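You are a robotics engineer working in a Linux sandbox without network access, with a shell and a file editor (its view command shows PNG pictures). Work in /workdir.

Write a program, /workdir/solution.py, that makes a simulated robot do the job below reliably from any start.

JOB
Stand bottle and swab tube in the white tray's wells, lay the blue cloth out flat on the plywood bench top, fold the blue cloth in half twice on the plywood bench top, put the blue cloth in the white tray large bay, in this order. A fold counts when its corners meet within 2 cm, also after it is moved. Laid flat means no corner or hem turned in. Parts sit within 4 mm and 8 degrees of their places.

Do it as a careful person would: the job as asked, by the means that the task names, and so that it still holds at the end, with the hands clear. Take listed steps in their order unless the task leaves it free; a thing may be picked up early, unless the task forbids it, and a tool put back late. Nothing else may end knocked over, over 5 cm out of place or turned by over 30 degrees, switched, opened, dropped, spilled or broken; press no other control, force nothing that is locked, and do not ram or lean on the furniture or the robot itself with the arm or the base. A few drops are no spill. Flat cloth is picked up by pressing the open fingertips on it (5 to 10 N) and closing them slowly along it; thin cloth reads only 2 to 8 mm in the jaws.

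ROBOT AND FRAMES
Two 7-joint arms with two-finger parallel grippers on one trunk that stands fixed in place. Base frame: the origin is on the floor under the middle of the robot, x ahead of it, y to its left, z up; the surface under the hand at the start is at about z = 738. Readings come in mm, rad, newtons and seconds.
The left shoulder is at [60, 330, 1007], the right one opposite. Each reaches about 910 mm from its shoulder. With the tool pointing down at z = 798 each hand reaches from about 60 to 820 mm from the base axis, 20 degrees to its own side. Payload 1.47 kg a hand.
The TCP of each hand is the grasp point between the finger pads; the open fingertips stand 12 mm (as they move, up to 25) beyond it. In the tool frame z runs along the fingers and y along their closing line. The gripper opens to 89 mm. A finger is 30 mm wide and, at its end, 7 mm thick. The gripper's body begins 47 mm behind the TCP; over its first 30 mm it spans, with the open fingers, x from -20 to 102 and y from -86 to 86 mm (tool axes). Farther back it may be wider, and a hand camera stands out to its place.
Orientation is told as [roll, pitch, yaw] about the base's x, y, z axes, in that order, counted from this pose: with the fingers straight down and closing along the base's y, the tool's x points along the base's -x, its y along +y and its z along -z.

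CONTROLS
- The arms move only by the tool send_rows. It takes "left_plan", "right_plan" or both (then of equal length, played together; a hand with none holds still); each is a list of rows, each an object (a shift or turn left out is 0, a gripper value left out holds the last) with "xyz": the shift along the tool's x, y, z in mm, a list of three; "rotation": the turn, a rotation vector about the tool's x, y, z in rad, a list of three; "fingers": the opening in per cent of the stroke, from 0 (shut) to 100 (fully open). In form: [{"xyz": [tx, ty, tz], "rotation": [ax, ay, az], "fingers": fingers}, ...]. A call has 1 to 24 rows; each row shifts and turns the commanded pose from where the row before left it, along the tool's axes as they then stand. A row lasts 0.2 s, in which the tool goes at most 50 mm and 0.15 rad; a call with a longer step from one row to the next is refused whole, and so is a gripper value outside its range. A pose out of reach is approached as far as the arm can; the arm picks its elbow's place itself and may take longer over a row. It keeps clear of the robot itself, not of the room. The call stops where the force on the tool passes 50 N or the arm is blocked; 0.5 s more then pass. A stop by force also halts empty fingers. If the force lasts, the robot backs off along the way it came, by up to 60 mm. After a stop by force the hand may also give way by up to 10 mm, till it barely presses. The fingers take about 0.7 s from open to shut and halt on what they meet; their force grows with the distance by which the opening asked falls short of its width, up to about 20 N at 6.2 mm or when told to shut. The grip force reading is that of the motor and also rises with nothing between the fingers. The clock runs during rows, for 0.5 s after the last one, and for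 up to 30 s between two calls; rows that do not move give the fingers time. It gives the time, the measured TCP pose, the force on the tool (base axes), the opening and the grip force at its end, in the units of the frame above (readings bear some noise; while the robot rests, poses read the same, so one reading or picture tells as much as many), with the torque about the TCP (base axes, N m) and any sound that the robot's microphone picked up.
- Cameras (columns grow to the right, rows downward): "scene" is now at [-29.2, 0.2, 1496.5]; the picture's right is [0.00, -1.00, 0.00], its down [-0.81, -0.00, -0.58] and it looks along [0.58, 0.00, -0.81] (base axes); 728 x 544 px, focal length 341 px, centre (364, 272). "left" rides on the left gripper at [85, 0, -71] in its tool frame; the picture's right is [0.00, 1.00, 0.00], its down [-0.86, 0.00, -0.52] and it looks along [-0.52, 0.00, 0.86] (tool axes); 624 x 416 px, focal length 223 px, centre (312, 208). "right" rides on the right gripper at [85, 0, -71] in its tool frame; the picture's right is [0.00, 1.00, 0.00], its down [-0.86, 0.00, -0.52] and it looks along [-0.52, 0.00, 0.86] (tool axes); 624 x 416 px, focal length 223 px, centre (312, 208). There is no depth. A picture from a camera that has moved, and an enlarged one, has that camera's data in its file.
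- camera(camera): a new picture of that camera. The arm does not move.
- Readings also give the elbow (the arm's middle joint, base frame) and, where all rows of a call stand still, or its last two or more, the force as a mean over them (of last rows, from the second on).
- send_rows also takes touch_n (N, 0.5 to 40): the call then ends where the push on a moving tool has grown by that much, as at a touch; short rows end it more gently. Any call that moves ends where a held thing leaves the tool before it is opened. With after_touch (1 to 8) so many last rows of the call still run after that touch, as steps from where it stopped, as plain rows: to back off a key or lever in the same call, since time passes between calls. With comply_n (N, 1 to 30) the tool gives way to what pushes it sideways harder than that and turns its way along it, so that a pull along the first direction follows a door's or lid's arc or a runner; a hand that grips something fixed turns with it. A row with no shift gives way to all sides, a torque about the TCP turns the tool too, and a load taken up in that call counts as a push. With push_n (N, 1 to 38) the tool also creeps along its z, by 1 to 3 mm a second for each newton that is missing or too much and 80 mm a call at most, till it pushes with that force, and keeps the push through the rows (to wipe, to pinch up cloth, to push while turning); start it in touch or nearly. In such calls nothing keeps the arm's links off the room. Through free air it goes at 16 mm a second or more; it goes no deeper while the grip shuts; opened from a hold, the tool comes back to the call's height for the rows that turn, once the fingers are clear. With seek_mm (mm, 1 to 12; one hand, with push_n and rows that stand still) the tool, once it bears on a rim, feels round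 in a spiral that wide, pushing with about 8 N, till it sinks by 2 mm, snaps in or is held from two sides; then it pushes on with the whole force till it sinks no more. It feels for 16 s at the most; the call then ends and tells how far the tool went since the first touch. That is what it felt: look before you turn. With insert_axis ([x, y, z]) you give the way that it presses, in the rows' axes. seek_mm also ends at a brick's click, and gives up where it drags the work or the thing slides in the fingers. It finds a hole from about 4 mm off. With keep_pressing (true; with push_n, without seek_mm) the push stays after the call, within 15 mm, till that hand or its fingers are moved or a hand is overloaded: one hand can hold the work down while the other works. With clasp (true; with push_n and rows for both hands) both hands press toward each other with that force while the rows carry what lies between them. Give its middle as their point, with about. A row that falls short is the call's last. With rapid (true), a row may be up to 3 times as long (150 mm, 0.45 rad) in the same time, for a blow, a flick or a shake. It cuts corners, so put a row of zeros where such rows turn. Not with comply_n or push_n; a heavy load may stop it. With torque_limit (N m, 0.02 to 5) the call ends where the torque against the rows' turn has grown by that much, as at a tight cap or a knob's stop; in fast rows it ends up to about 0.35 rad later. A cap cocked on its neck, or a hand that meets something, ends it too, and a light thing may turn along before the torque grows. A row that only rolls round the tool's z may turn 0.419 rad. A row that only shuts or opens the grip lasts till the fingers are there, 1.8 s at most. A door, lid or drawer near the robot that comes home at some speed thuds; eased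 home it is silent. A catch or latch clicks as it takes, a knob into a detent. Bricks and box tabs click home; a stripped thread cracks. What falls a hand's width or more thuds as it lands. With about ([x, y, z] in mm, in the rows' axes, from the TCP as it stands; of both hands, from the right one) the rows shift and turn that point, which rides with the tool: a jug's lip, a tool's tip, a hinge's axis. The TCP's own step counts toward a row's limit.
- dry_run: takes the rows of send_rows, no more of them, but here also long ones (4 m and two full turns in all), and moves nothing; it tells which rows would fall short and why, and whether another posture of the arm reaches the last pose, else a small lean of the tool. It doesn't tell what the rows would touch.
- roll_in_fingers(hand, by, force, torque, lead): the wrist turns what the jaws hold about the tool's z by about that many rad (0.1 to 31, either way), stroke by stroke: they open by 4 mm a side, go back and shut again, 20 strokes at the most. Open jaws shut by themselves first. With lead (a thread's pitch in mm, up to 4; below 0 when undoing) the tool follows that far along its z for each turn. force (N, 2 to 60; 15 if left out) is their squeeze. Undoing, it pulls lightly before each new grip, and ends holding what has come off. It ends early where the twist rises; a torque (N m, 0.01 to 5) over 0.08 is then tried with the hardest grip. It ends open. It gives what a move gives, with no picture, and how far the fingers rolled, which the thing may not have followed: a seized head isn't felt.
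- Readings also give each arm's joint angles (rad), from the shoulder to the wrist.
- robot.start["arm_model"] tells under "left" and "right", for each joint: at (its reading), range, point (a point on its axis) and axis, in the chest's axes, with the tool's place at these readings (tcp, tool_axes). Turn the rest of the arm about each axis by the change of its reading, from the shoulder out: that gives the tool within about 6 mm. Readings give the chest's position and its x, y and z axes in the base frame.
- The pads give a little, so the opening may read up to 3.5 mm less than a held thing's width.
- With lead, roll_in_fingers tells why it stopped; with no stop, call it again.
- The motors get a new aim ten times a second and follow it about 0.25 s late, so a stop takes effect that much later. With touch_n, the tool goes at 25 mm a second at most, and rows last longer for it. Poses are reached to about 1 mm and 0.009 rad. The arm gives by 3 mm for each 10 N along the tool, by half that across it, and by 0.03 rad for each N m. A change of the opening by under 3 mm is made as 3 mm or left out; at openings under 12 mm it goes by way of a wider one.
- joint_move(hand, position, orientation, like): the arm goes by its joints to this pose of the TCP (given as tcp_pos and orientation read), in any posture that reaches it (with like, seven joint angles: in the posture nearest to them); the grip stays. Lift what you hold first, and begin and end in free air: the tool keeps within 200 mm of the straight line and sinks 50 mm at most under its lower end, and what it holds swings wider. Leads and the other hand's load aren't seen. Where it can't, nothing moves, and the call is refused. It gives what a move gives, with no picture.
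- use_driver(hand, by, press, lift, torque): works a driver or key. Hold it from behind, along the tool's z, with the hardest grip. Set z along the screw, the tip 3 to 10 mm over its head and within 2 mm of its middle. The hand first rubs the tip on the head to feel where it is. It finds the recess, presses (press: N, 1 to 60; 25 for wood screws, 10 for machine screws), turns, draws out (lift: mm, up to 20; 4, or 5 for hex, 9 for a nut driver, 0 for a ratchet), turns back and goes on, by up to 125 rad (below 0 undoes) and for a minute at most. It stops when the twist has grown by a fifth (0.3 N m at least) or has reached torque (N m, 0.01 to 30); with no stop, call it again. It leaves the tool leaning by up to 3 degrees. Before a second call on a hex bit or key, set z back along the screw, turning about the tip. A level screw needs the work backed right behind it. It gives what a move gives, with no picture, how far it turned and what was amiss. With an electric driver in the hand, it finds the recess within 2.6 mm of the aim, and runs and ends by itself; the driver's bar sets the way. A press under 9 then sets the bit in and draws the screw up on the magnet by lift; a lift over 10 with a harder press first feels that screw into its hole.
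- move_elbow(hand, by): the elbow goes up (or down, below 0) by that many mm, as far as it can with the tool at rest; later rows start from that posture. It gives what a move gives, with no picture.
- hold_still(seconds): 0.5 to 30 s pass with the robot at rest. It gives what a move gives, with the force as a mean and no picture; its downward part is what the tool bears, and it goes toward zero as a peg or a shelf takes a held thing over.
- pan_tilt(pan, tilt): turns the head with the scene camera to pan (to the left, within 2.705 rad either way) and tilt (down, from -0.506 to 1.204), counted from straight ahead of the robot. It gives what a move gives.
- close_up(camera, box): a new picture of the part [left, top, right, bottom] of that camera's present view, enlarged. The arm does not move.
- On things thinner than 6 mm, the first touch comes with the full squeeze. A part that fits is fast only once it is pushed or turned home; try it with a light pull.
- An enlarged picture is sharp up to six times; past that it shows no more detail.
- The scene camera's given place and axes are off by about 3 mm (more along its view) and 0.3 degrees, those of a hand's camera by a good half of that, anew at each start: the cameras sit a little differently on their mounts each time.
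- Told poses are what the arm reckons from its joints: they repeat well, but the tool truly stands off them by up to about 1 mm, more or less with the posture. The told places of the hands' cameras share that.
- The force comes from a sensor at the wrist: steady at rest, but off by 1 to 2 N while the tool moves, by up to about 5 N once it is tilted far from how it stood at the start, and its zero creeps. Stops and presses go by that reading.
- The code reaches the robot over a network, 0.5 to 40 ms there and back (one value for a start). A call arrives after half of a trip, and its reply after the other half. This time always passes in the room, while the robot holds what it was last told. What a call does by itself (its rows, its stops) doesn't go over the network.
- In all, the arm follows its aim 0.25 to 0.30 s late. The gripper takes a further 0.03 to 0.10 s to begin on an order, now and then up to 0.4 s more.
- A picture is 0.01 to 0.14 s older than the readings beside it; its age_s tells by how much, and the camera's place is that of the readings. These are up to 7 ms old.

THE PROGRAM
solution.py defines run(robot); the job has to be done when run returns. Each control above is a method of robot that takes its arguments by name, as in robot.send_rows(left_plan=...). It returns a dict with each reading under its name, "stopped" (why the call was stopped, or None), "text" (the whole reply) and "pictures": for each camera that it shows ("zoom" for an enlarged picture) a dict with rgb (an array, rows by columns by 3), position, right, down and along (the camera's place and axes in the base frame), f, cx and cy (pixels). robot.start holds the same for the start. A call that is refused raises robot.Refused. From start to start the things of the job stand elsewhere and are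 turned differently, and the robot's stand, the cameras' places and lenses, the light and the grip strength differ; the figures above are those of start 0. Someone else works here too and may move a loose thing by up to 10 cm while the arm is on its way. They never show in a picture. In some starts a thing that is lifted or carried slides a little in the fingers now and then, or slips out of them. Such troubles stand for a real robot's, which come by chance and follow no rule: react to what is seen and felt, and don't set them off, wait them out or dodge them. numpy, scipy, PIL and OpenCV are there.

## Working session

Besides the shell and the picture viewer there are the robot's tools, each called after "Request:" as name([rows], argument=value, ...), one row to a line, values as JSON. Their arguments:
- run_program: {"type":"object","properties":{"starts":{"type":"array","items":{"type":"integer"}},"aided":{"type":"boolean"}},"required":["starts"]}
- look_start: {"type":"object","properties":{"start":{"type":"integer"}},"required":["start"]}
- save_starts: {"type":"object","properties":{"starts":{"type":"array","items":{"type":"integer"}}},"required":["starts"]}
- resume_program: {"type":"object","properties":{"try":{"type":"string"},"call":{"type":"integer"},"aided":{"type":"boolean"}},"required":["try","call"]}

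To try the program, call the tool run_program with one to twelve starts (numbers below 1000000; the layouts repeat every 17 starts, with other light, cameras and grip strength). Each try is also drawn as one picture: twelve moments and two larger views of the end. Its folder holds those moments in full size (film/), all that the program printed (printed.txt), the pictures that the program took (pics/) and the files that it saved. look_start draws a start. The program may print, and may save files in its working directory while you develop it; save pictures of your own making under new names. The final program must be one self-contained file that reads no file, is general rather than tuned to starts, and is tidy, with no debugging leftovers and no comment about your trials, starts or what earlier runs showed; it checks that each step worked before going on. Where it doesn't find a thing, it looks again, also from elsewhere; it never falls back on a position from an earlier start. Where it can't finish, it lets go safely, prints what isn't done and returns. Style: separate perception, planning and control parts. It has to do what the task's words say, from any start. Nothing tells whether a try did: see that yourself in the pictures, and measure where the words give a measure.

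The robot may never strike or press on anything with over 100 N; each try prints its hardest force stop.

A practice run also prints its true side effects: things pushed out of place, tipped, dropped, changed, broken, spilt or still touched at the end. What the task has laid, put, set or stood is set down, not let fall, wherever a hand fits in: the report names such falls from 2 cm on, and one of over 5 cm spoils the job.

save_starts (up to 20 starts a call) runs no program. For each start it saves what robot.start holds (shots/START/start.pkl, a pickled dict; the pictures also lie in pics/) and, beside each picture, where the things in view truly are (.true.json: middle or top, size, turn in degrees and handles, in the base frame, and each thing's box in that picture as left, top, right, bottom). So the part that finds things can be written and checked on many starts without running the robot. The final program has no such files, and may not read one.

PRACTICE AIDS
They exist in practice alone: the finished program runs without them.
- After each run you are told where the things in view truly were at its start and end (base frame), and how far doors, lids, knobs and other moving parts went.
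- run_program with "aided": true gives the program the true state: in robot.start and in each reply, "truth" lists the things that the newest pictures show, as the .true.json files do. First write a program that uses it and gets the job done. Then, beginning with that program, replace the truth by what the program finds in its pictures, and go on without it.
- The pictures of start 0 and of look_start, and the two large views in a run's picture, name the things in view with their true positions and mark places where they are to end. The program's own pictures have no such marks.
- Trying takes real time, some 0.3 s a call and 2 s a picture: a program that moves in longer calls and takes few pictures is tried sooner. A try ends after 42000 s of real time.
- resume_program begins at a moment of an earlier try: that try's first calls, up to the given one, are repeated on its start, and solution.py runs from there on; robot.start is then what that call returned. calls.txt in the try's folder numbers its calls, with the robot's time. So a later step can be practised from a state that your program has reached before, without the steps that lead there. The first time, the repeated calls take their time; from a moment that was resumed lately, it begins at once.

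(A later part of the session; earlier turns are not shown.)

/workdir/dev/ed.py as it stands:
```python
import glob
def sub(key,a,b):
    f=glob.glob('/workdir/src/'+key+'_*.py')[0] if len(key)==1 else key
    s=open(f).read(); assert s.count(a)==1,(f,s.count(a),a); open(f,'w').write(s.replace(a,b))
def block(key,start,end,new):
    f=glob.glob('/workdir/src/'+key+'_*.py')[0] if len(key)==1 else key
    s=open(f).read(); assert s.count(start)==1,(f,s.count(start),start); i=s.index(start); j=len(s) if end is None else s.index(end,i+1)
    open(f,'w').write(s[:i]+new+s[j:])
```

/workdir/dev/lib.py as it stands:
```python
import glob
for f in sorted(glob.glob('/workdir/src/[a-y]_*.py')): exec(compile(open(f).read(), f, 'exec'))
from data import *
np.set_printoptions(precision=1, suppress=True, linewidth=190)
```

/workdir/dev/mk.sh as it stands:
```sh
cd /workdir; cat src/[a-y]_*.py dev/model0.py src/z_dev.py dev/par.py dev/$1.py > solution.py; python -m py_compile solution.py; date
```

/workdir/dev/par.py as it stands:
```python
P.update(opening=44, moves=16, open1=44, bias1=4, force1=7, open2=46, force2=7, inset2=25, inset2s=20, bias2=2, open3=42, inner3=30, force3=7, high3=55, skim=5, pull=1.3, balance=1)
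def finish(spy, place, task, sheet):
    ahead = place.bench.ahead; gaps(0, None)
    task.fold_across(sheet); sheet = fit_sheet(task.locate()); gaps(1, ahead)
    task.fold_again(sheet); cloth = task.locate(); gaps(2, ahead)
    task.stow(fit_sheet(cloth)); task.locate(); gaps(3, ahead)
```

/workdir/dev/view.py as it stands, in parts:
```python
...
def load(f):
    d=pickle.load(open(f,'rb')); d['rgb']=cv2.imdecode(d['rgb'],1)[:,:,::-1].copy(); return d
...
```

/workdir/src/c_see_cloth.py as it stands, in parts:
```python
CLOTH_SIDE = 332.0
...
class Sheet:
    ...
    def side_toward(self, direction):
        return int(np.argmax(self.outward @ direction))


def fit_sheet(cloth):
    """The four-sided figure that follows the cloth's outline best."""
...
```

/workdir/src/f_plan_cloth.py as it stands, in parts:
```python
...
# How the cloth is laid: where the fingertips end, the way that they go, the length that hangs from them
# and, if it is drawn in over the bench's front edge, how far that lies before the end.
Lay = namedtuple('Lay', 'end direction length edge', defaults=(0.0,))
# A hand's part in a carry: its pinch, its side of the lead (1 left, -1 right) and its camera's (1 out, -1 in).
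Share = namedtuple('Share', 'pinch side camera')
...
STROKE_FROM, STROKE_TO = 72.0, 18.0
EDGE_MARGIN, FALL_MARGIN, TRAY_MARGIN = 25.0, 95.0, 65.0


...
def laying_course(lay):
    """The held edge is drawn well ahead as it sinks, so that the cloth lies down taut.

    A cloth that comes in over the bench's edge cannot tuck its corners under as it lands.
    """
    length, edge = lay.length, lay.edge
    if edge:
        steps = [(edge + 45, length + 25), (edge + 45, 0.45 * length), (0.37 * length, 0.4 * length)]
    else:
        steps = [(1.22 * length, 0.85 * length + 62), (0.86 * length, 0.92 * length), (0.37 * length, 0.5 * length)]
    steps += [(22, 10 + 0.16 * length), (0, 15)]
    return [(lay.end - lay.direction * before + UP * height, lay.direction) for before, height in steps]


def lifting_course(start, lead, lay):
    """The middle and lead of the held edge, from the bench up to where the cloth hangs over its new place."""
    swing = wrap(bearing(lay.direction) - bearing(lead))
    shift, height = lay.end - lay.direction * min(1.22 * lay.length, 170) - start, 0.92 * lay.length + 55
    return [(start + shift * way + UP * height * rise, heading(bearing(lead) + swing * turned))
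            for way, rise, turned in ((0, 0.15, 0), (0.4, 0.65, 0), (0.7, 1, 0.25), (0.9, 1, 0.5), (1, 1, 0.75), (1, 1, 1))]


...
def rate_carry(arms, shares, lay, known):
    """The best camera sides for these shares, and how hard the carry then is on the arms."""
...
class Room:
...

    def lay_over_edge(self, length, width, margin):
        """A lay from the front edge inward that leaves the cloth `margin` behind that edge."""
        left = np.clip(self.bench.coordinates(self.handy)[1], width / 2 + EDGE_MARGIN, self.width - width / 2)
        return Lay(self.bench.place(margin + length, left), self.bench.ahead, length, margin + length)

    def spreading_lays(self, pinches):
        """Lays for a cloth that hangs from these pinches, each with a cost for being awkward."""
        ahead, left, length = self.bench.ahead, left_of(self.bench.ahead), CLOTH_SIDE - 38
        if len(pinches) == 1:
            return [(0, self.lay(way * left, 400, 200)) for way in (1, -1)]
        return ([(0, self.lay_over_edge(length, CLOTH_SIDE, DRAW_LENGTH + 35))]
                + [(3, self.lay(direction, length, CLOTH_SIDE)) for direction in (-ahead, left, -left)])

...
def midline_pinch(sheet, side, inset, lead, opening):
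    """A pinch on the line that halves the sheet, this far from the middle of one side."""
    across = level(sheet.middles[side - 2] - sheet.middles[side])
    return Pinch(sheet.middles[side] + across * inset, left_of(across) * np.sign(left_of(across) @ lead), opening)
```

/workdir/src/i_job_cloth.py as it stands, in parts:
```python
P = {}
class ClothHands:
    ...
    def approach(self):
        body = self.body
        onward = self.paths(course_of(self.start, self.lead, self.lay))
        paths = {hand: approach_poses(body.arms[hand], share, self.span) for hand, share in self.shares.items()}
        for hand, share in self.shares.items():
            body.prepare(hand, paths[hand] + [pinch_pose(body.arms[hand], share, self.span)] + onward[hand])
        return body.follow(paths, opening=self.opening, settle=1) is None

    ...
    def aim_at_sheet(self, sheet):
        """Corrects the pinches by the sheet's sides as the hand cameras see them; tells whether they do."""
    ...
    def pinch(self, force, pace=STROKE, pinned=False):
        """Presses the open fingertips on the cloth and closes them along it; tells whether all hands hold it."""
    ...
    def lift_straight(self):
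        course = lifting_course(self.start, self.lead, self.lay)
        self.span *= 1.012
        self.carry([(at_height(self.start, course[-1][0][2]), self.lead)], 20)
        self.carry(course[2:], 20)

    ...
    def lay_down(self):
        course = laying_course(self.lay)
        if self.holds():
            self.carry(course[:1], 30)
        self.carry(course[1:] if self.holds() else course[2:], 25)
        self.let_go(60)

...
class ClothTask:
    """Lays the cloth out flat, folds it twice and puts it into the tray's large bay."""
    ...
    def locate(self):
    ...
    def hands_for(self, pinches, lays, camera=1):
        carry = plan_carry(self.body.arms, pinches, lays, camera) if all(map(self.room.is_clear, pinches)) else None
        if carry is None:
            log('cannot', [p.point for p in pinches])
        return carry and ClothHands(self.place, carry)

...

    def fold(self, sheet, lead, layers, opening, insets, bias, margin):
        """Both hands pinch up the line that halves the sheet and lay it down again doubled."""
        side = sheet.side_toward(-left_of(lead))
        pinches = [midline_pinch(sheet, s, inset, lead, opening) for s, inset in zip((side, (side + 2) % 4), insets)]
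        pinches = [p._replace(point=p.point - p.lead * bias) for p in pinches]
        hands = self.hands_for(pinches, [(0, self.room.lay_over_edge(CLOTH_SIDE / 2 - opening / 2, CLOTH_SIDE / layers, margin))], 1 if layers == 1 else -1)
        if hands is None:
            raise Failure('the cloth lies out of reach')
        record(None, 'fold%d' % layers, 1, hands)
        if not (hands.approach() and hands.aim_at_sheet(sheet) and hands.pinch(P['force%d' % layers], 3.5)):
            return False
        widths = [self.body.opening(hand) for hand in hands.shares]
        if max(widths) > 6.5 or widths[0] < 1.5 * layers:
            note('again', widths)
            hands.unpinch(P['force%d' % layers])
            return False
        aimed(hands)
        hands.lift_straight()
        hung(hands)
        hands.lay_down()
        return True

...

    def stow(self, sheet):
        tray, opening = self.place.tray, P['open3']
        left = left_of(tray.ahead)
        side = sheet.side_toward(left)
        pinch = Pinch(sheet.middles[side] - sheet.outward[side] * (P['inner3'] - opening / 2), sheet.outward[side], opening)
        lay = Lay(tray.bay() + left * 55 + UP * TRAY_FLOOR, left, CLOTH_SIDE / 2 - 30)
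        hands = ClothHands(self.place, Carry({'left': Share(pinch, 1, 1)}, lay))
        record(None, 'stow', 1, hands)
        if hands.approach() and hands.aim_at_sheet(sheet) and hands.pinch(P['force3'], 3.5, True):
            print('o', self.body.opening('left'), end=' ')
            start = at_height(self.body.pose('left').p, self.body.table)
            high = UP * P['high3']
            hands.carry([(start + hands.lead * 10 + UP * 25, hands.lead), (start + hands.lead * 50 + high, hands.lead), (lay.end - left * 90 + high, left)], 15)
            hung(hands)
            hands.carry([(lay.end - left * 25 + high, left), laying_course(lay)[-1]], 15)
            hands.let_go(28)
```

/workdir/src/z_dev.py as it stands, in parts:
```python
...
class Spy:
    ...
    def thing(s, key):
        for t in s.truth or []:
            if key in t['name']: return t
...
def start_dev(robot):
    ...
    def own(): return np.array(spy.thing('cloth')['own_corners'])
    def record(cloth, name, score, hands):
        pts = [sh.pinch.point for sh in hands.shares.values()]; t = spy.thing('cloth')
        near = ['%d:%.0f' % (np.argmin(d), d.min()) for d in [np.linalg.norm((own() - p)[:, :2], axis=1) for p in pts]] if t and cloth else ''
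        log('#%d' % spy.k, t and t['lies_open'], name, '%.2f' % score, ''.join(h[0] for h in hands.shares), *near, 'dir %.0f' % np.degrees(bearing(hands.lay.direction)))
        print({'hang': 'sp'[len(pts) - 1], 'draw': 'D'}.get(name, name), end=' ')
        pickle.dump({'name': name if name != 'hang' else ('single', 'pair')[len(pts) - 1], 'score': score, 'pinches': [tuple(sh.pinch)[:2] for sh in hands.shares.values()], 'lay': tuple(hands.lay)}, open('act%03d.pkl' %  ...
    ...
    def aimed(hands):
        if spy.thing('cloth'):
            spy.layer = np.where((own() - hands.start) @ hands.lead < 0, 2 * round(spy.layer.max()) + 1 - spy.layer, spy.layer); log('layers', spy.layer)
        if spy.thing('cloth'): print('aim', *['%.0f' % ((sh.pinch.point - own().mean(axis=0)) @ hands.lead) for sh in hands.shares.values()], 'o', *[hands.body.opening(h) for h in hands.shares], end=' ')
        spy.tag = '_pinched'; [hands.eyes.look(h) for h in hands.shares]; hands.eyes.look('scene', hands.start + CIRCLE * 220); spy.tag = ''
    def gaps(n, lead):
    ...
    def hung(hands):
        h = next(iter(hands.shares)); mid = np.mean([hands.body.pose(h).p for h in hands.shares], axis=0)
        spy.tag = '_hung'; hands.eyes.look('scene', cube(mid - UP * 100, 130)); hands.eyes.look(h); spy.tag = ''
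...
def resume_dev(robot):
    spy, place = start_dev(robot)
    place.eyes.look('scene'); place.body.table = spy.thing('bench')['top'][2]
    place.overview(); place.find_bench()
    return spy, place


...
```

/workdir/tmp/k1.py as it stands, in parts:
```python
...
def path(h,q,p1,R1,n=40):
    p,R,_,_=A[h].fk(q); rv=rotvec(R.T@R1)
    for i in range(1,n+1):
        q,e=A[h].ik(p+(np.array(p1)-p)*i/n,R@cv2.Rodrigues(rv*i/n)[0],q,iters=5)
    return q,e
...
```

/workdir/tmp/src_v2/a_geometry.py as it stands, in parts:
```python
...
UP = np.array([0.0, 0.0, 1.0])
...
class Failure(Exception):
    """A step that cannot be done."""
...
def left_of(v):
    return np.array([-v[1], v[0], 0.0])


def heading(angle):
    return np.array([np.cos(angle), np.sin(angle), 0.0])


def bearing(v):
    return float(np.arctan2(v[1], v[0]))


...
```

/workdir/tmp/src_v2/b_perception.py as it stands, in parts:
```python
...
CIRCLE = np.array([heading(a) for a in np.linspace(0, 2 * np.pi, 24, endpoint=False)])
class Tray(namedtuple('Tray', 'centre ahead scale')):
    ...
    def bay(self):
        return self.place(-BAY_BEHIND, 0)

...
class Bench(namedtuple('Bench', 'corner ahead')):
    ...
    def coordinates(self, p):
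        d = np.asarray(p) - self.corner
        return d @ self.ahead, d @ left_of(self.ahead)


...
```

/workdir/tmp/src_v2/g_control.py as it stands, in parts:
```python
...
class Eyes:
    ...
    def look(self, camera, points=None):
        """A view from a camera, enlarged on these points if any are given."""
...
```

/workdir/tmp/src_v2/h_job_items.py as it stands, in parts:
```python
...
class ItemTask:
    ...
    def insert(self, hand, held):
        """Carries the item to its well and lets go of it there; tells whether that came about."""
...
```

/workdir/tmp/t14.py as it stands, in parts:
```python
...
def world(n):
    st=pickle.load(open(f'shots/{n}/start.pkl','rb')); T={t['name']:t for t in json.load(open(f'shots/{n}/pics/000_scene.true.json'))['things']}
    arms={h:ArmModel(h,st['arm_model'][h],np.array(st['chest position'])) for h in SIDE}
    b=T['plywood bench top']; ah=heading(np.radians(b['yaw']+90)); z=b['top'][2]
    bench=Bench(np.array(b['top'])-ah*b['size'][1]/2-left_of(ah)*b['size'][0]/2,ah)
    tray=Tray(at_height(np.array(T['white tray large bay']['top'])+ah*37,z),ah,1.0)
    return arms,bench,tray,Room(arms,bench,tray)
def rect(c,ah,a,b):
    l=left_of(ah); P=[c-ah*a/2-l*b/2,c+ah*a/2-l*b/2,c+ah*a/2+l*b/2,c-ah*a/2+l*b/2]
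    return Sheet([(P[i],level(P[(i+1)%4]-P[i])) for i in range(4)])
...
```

```bash
cd /workdir && python - <<'E'
import sys; sys.path.insert(0,'dev')
from ed import *
sub('f',"""# and, if it is drawn in over the bench's front edge, how far that lies before the end.
Lay = namedtuple('Lay', 'end direction length edge', defaults=(0.0,))""","""# and, if it is drawn in over the bench's front edge, how far that lies before the end. With a
# radius, the way goes on from that end in a quarter circle to the left.
Lay = namedtuple('Lay', 'end direction length edge radius', defaults=(0.0, 0.0))""")
block('f','    length, edge = lay.length, lay.edge\n','def lifting_course','''    length, edge = lay.length, lay.edge
    if edge:
        steps = [(edge + 45, length + 25), (edge + 45, 0.45 * length), (0.37 * length, 0.4 * length)]
    else:
        steps = [(1.22 * length, 0.85 * length + 62), (0.86 * length, 0.92 * length), (0.37 * length, 0.5 * length)]
    steps += [(22, 10 + 0.16 * length), (0, 15)]
    course = [(lay.end - lay.direction * before + UP * height, lay.direction) for before, height in steps]
    if not lay.radius:
        return course
    pivot = lay.end + left_of(lay.direction) * lay.radius
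    leads = [heading(bearing(lay.direction) + angle) for angle in np.linspace(0, np.pi / 2, 5)]
    bend = [(pivot - left_of(lead) * lay.radius + UP * P['bend'], lead) for lead in leads]
    return course[:2] + bend + [(pivot + lay.direction * lay.radius + leads[-1] * 50 + UP * 15, leads[-1])]


''')
sub('f','''    def spreading_lays''','''    def lay_toward_tray(self, length):
        """A lay over the front edge that bends round, so that the held edge ends facing the large bay."""
        radius = P['radius']
        ahead = self.bench.coordinates(self.tray.bay())[0] - radius
        left = min(self.bench.coordinates(self.handy)[1] - 60, self.width - radius - 110)
        return Lay(self.bench.place(ahead, left), self.bench.ahead, length, ahead, radius)

    def spreading_lays''')
block('i','    def fold(self','    def stow','''    def fold(self, sheet, lead, layers, opening, insets, bias, lay):
        """Both hands pinch up the line that halves the sheet and lay it down again doubled."""
        side = sheet.side_toward(-left_of(lead))
        pinches = [midline_pinch(sheet, s, inset, lead, opening) for s, inset in zip((side, (side + 2) % 4), insets)]
        pinches = [p._replace(point=p.point - p.lead * bias) for p in pinches][::1 if layers == 1 else -1]
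        hands = self.hands_for(pinches, [(0, lay)], 1 if layers == 1 else -1)
        if hands is None:
            raise Failure('the cloth lies out of reach')
        record(None, 'fold%d' % layers, 1, hands)
        if not (hands.approach() and hands.aim_at_sheet(sheet) and hands.pinch(P['force%d' % layers], 3.5)):
            return False
        aimed(hands)
        hands.lift_straight()
        hung(hands)
        hands.lay_down()
        return True

    def fold_across(self, sheet):
        for _ in range(4):
            lay = self.room.lay_over_edge(CLOTH_SIDE / 2 - P['open1'] / 2, CLOTH_SIDE, 80)
            if self.fold(sheet, self.place.bench.ahead, 1, P['open1'], (22, 22), P['bias1'], lay):
                return
            sheet = fit_sheet(self.locate())

    def fold_again(self, sheet):
        for extra in (0, 7, -5, 12):
            lay = self.room.lay_toward_tray(CLOTH_SIDE / 2 - P['open2'] / 2)
            if self.fold(sheet, left_of(self.place.bench.ahead), 2, P['open2'] + extra, (P['inset2s'], P['inset2']), P['bias2'], lay):
                return
            sheet = fit_sheet(self.locate())

''')
sub('dev/par.py','balance=1','balance=1, bend=35, radius=100')
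sub('dev/par.py','gaps(2, ahead)','gaps(2, left_of(ahead))')
sub('dev/par.py','gaps(3, ahead)','gaps(3, left_of(ahead))')
sub('z',"""        spy.tag = '_pinched'; [hands.eyes.look(h) for h in hands.shares]; hands.eyes.look('scene', hands.start + CIRCLE * 220); spy.tag = ''""",
"""        before = spy.thing('cloth') and own()
        spy.tag = '_pinched'; [hands.eyes.look(h) for h in hands.shares]; hands.eyes.look('scene', hands.start + CIRCLE * 220); spy.tag = ''
        if spy.thing('cloth'): print('in', *['%.0f' % v for v in ((own() - before) @ hands.lead)[np.argsort(spy.layer)]], end=' ')""")
E
cat > tmp/t15.py <<'E'
import sys; sys.path.insert(0,'dev'); sys.path.insert(0,'tmp')
from t14 import *
exec(open('dev/par.py').read())
for n in range(17):
    arms,bench,tray,room=world(n)
    lay1=room.lay_over_edge(144,332,80); sheet=rect(lay1.end-bench.ahead*61,bench.ahead,166,332); out=[]
    for lead,near,far,sn in ((-left_of(bench.ahead),'right','left',-1),(left_of(bench.ahead),'left','right',1)):
        side=sheet.side_toward(-bench.ahead); p=[midline_pinch(sheet,s,i,lead,46) for s,i in ((side,25),((side+2)%4,20))]
        for cn,cf in ((-1,1),):
            out.append(rate_carry(arms,{near:Share(p[0],sn,cn),far:Share(p[1],-sn,cf)},room.lay_toward_tray(143),{})[0])
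    print(n,sheet.middle,'%.0f'%np.degrees(bearing(bench.ahead)),laying_course(room.lay_toward_tray(143))[-1][0],np.array(out))
E
python tmp/t15.py
cat > dev/x11.py <<'E'
def run(robot):
    spy, place = resume_dev(robot); task = ClothTask(place); ahead = place.bench.ahead
    spy.layer = np.array([1.01, 0.01, 0.02, 1.03])
    sheet = fit_sheet(task.locate()); gaps(1, ahead)
    task.fold_again(sheet); cloth = task.locate(); gaps(2, left_of(ahead))
    task.stow(fit_sheet(cloth)); task.locate(); gaps(3, left_of(ahead))
E
bash dev/mk.sh x11
```

```text
0 [441.3 -33.9 738. ] 1 [438.1  72.  753. ] [124.5   3. ]
1 [ 495.8 -120.1  743. ] -6 [507.3 -14.7 758. ] [70.1  3.7]
2 [447.2  -0.7 742. ] 4 [441.2  89.1 757. ] [76.9  2.6]
3 [380.8  -9.5 738. ] -3 [386.5  94.2 753. ] [62.8  3.5]
4 [458.6   0.2 733. ] -9 [473.1  89.1 748. ] [33.   2.8]
5 [453.7 -20.7 744. ] -2 [458.8  85.1 759. ] [55.2  2.7]
6 [521.    6.5 734. ] 6 [511.7  96.  749. ] [67.7  2.1]
7 [498.8   2.2 746. ] 3 [494.   92.1 761. ] [60.7  2.3]
8 [432.9 -42.7 738. ] 9 [415.9  61.9 753. ] [124.6   2.9]
9 [433.8   1.5 745. ] -4 [439.6  91.3 760. ] [172.6   2.8]
10 [447.3 -40.5 741. ] 7 [434.8  64.8 756. ] [105.4   2.9]
11 [474.5  -0.4 742. ] -1 [477.3  89.6 757. ] [50.1  2.6]
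12 [458.   -0.1 741. ] 0 [458.   89.9 756. ] [56.2  2.7]
13 [488.8   6.  737. ] 12 [469.7  94.  752. ] [103.8   2.2]
14 [432.6 -17.8 730. ] 2 [428.2  88.1 745. ] [72.2  3.1]
15 [414.    3.1 732. ] -4 [420.6  92.9 747. ] [381.7   3.3]
16 [421.1 -24.7 740. ] 5 [411.6  80.9 755. ] [269.9   2.9]
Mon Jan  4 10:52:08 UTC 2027
```

Request:
resume_program(try="033_start9", call=360, aided=true)

```text
start 9: the program ran to its end; ended at 736 s after 49 calls; force stops 0; side effects: none; picture: runs/034_start9/film.png
truly, at the start (base frame, mm): orange cleaner bottle middle [377.0, -159.0, 764.0], turned -95.0 degrees; green swab tube middle [368.0, -230.0, 758.0], turned -112.0 degrees; blue cloth middle [539.0, -197.0, 766.0], its own corners [[655.0, -269.0, 746.0], [617.0, -182.0, 746.0], [471.0, -121.0, 750.0], [481.0, -253.0, 752.0]], 28% lying open; plywood bench top top [683.0, 240.0, 745.0], turned -94.0 degrees; white tray large bay top [458.0, 355.0, 749.0], turned -94.0 degrees; white cleaning tray middle [495.0, 353.0, 760.0], turned -94.0 degrees
truly, at the end (base frame, mm): orange cleaner bottle middle [609.0, 398.0, 809.0], turned -80.0 degrees; green swab tube middle [597.0, 294.0, 790.0], turned -66.0 degrees; blue cloth middle [460.0, 344.0, 752.0], its own corners [[375.0, 268.0, 752.0], [378.0, 268.0, 751.0], [381.0, 270.0, 751.0], [381.0, 270.0, 750.0]], 26% lying open; plywood bench top top [683.0, 240.0, 745.0], turned -94.0 degrees; white tray large bay top [456.0, 360.0, 749.0], turned -96.0 degrees; white cleaning tray middle [493.0, 356.0, 760.0], turned -96.0 degrees; test monitor middle [649.0, -659.0, 842.0], turned -94.0 degrees
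52 G1 (0 0 1) (1 2 0) fold2 aim -2 -2 o 3.9 2.9 in -20 -21 17 17 26 G2=11 (-2 1 -1) (6 3 1) (9 0 -1) stow o 3.6 26 G3=6 (0 0 -1) (2 6 1) (2 3 0)
```

```bash
cd /workdir && R=runs/034_start9; ls $R/*.pkl | xargs -n1 basename | tr '\n' ' '; python dev/view.py 3 520 $(ls $R/snap*.pkl | tail -13 | head -12)
```

```text
act005.pkl act014.pkl snap001_scene.pkl snap002_scene.pkl snap003_scene.pkl snap004_scene.pkl snap005_scene.pkl snap006_left.pkl snap007_right.pkl snap008_left_pinched.pkl snap009_right_pinched.pkl snap010_scene_pinched.pkl snap011_scene_hung.pkl snap012_left_hung.pkl snap013_scene.pkl snap014_scene.pkl snap015_left.pkl snap016_scene_hung.pkl snap017_left_hung.pkl snap018_scene.pkl snap019_scene.pkl snap020_scene.pkl 
```

View /workdir/tmp/a.png

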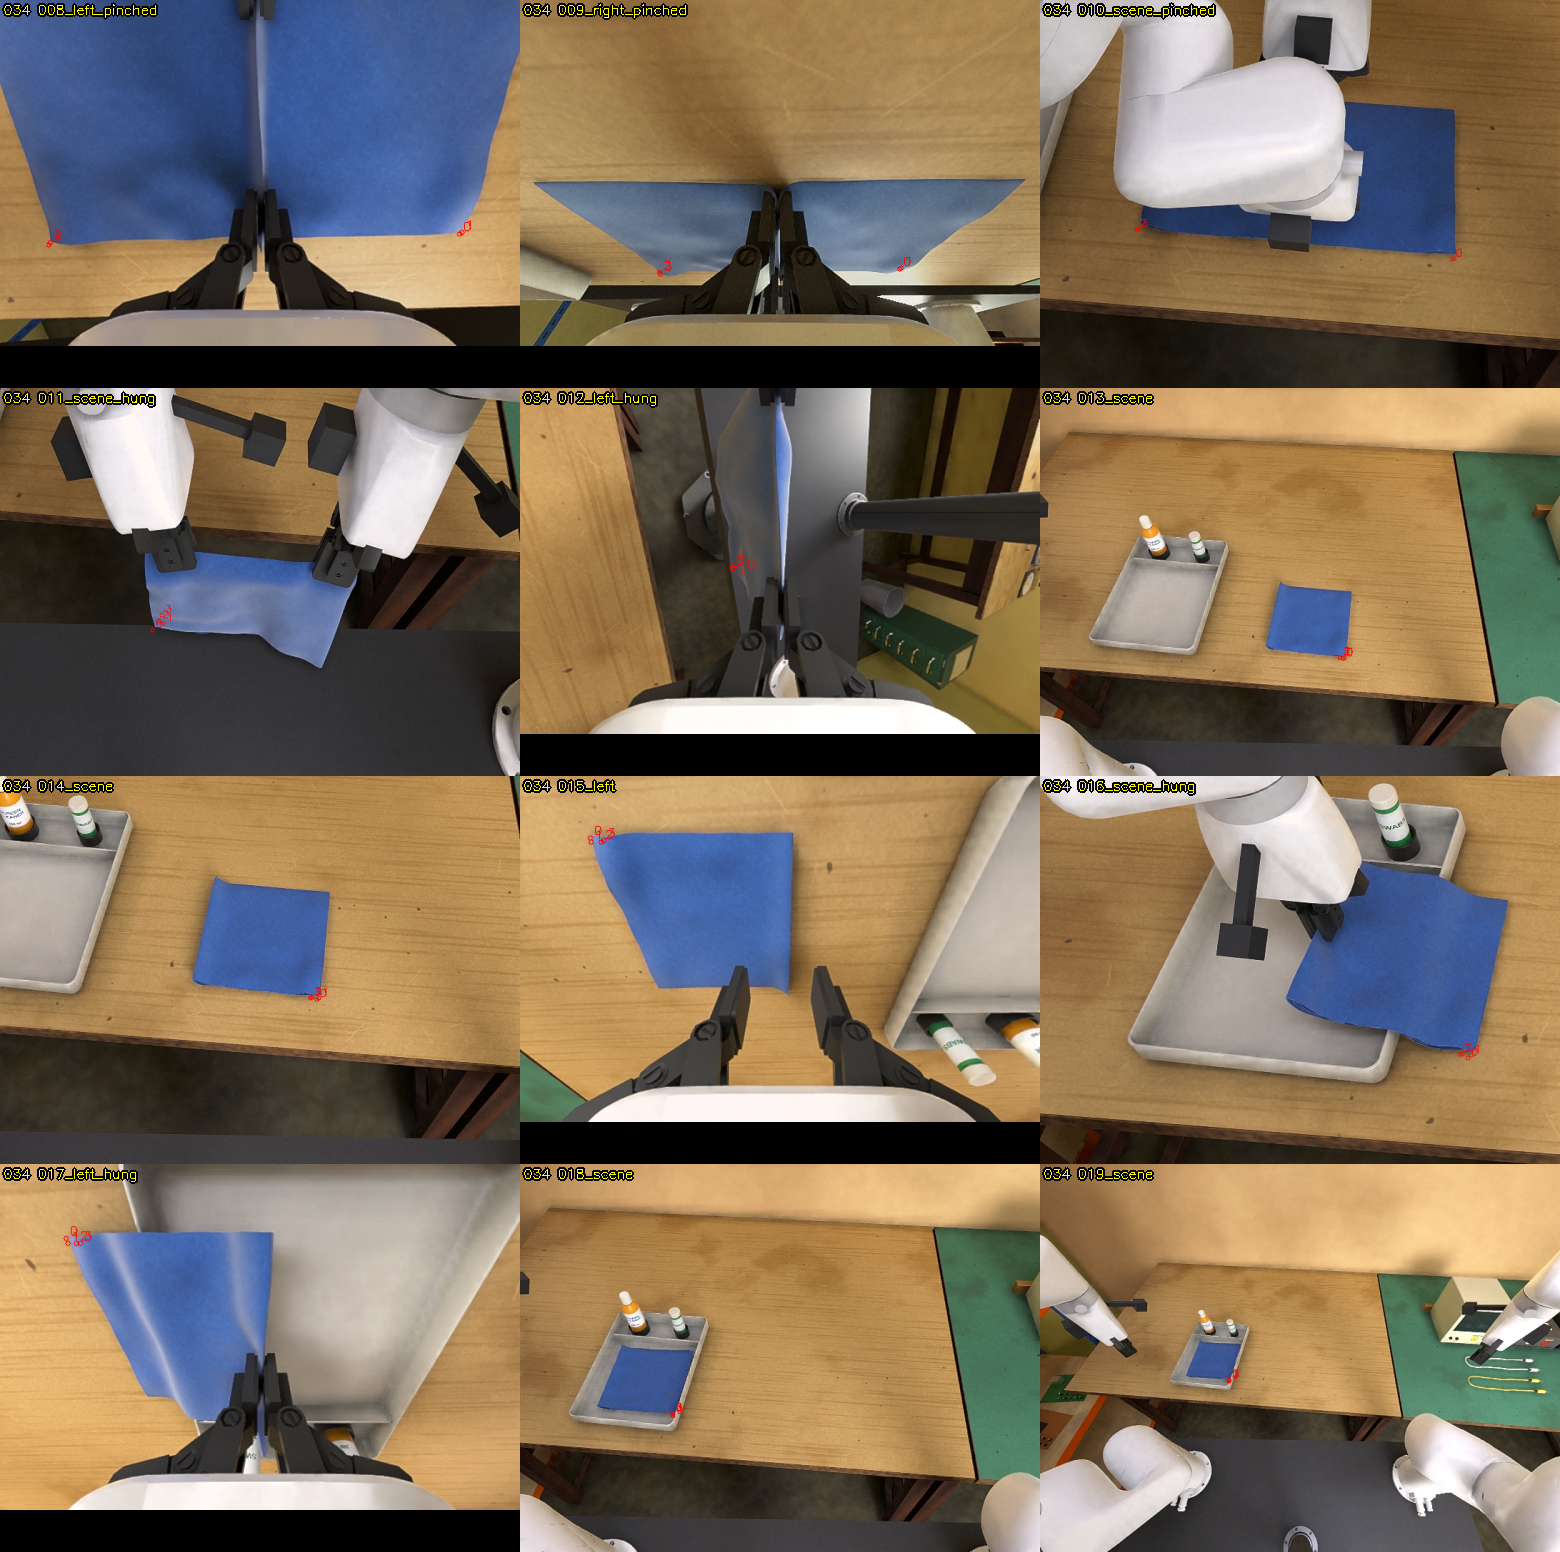

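```bash
cd /workdir && cat > tmp/t17.py <<'E'
import sys; sys.path.insert(0,'dev'); sys.path.insert(0,'tmp')
from t14 import *
import view
def ray(d,u,v): return np.array(d['along'])+(u-d['cx'])/d['f']*np.array(d['right'])+(v-d['cy'])/d['f']*np.array(d['down'])
for f,pts in (('runs/034_start9/snap011_scene_hung.pkl',[(60*1.4,(624-388)*1.4),(480*1.4,(628-388)*1.4)]),('runs/034_start9/snap012_left_hung.pkl',[((684-520)*1.2,(400-388)*1.2),((730-520)*1.2,(650-388)*1.2),((700-520)*1.2,(400-388)*1.2)]),('runs/033_start9/snap057_right_hung.pkl',[((690-560)*624/560,(840-836)*624/560),((712-560)*624/560,(840-836)*624/560)])):
    d=view.load(f)
    for u,v in pts:
        r=ray(d,u,v); print(f[-22:],d['position'],[ (np.array(d['position'])+r*(z-d['position'][2])/r[2])[:2].round() for z in (700,740)])
for n in range(17):
    arms,bench,tray,room=world(n)
    l=bench.coordinates(room.lay_over_edge(144,332,80).end)[1]
    print(n,'%.0f'%np.degrees(bearing(bench.ahead)),bench.corner,bench.place(0,l-166),bench.place(0,l+166))
E
python tmp/t17.py; python - <<'E'
import cv2,numpy as np
ims=[cv2.imread(f'/workdir/shots/{n}/pics/000_scene.png') for n in (3,15,16,8)]
cv2.imwrite('/workdir/tmp/a.png',np.vstack([np.hstack(ims[:2]),np.hstack(ims[2:])]))
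E
```

```text
snap011_scene_hung.pkl [ -30.3    0.9 1495. ] [array([180., 159.]), array([169., 151.])]
snap011_scene_hung.pkl [ -30.3    0.9 1495. ] [array([ 182., -293.]), array([ 171., -278.])]
/snap012_left_hung.pkl [ 206.6  -33.8 1036.8] [array([ 181., -186.]), array([ 184., -168.])]
/snap012_left_hung.pkl [ 206.6  -33.8 1036.8] [array([182., 241.]), array([185., 208.])]
/snap012_left_hung.pkl [ 206.6  -33.8 1036.8] [array([ 159., -189.]), array([ 165., -170.])]
snap057_right_hung.pkl [ 319.6    7.8 1040.8] [array([126., 187.]), array([149., 166.])]
snap057_right_hung.pkl [ 319.6    7.8 1040.8] [array([156., 184.]), array([176., 163.])]
0 1 [ 284.5 -392.8  738. ] [ 281.2 -202.7  738. ] [275.4 129.2 738. ]
1 -6 [ 296.4 -457.4  743. ] [ 316.3 -268.1  743. ] [351.  62. 743.]
2 4 [ 306.8 -330.1  742. ] [ 296.2 -177.7  742. ] [273.  153.5 742. ]
3 -3 [ 199.1 -360.5  738. ] [ 209.3 -166.8  738. ] [226.7 164.8 738. ]
4 -9 [ 251.  -268.8  733. ] [ 271.7 -138.2  733. ] [323.6 189.7 733. ]
5 -2 [ 278.3 -372.8  744. ] [ 285. -181.  744.] [296.6 150.8 744. ]
6 6 [ 392.9 -334.   734. ] [ 376.2 -175.6  734. ] [341.5 154.6 734. ]
7 3 [ 352.9 -329.9  746. ] [ 344.7 -172.1  746. ] [327.3 159.5 746. ]
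8 9 [ 327.7 -420.4  738. ] [ 297.9 -232.2  738. ] [246.   95.7 738. ]
9 -4 [ 247.1 -331.   745. ] [ 259.6 -152.7  745. ] [282.7 178.5 745. ]
10 7 [ 329.1 -414.7  741. ] [ 305.8 -225.1  741. ] [265.3 104.4 741. ]
11 -1 [ 305.6 -339.   742. ] [ 308.7 -163.5  742. ] [314.4 168.5 742. ]
12 0 [ 295. -297.  741.] [ 295.  -166.1  741. ] [295.  165.9 741. ]
13 12 [ 396.4 -343.   737. ] [ 363.9 -190.2  737. ] [294.9 134.5 737. ]
14 2 [ 282.2 -380.4  730. ] [ 275.5 -189.4  730. ] [263.9 142.4 730. ]
15 -4 [ 230.1 -290.   732. ] [ 239.8 -151.1  732. ] [263.  180.1 732. ]
16 5 [ 289.8 -394.1  740. ] [ 273.2 -204.2  740. ] [244.2 126.5 740. ]
```

View /workdir/tmp/a.png

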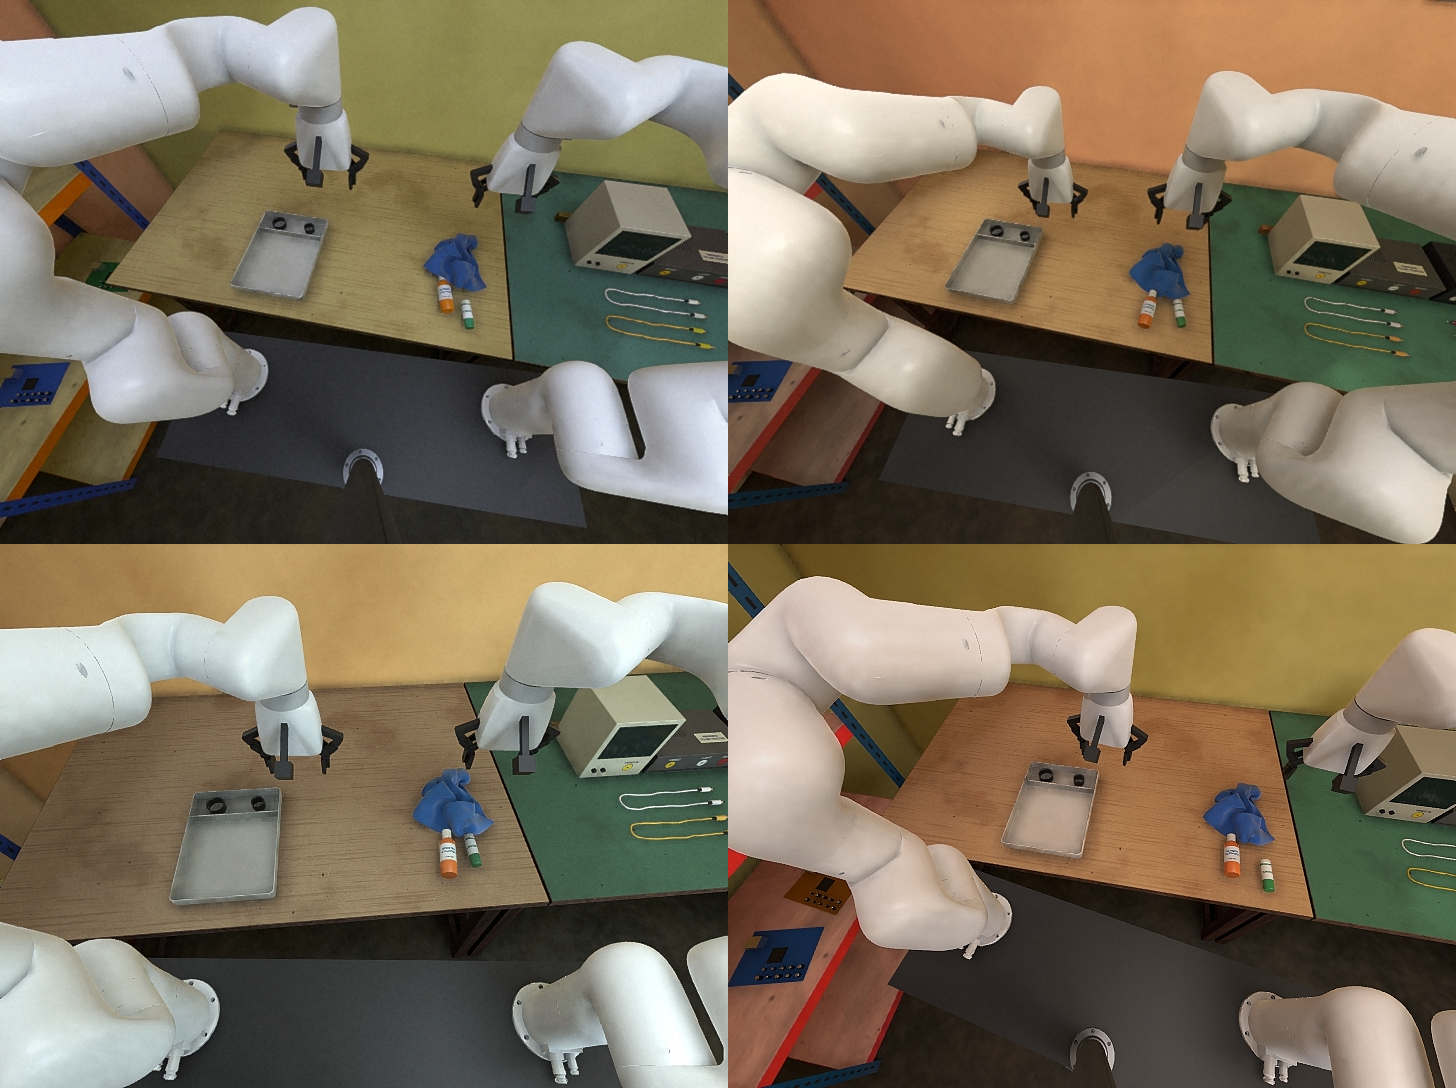

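```bash
cd /workdir && python - <<'E'
import sys; sys.path.insert(0,'dev')
from ed import *
sub('f',"# and, if it is drawn in over the bench's front edge, how far that lies before the end. With a","# and, if it is drawn in over the bench's front edge, how far before the end it hangs there. With a")
sub('f',"steps = [(edge + 45, length + 25), (edge + 45, 0.45 * length),","steps = [(edge, length + 25), (edge, 0.45 * length),")
sub('f',"lay.direction * min(1.22 * lay.length, 170) - start","lay.direction * min(lay.edge or 1.22 * lay.length, 170) - start")
sub('f',"EDGE_MARGIN, FALL_MARGIN, TRAY_MARGIN = 25.0, 95.0, 65.0","EDGE_MARGIN, FALL_MARGIN, TRAY_MARGIN = 25.0, 95.0, 65.0\nSTAND_FRONT = 170.0")
block('f','    def lay_over_edge','    def spreading_lays','''    def lay_from_edge(self, ahead, left, length):
        """A lay that ends at this place and begins in the gap between the robot's stand and the bench."""
        gap = self.bench.place(0, left)[0] - STAND_FRONT
        return Lay(self.bench.place(ahead, left), self.bench.ahead, length, ahead + min(gap / 2, 45))

    def lay_over_edge(self, length, width, margin):
        """A lay from the front edge inward that leaves the cloth `margin` behind that edge."""
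        left = np.clip(self.bench.coordinates(self.handy)[1], width / 2 + EDGE_MARGIN, self.width - width / 2)
        return self.lay_from_edge(margin + length, left, length)

    def lay_toward_tray(self, length):
        """A lay over the front edge that bends round, so that the held edge ends facing the large bay."""
        radius = P['radius']
        left = min(self.bench.coordinates(self.handy)[1] - 60, self.width - radius - 110)
        return self.lay_from_edge(self.bench.coordinates(self.tray.bay())[0] - radius, left, length)._replace(radius=radius)

''')
E
bash dev/mk.sh x5
```

```text
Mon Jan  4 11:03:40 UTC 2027
```

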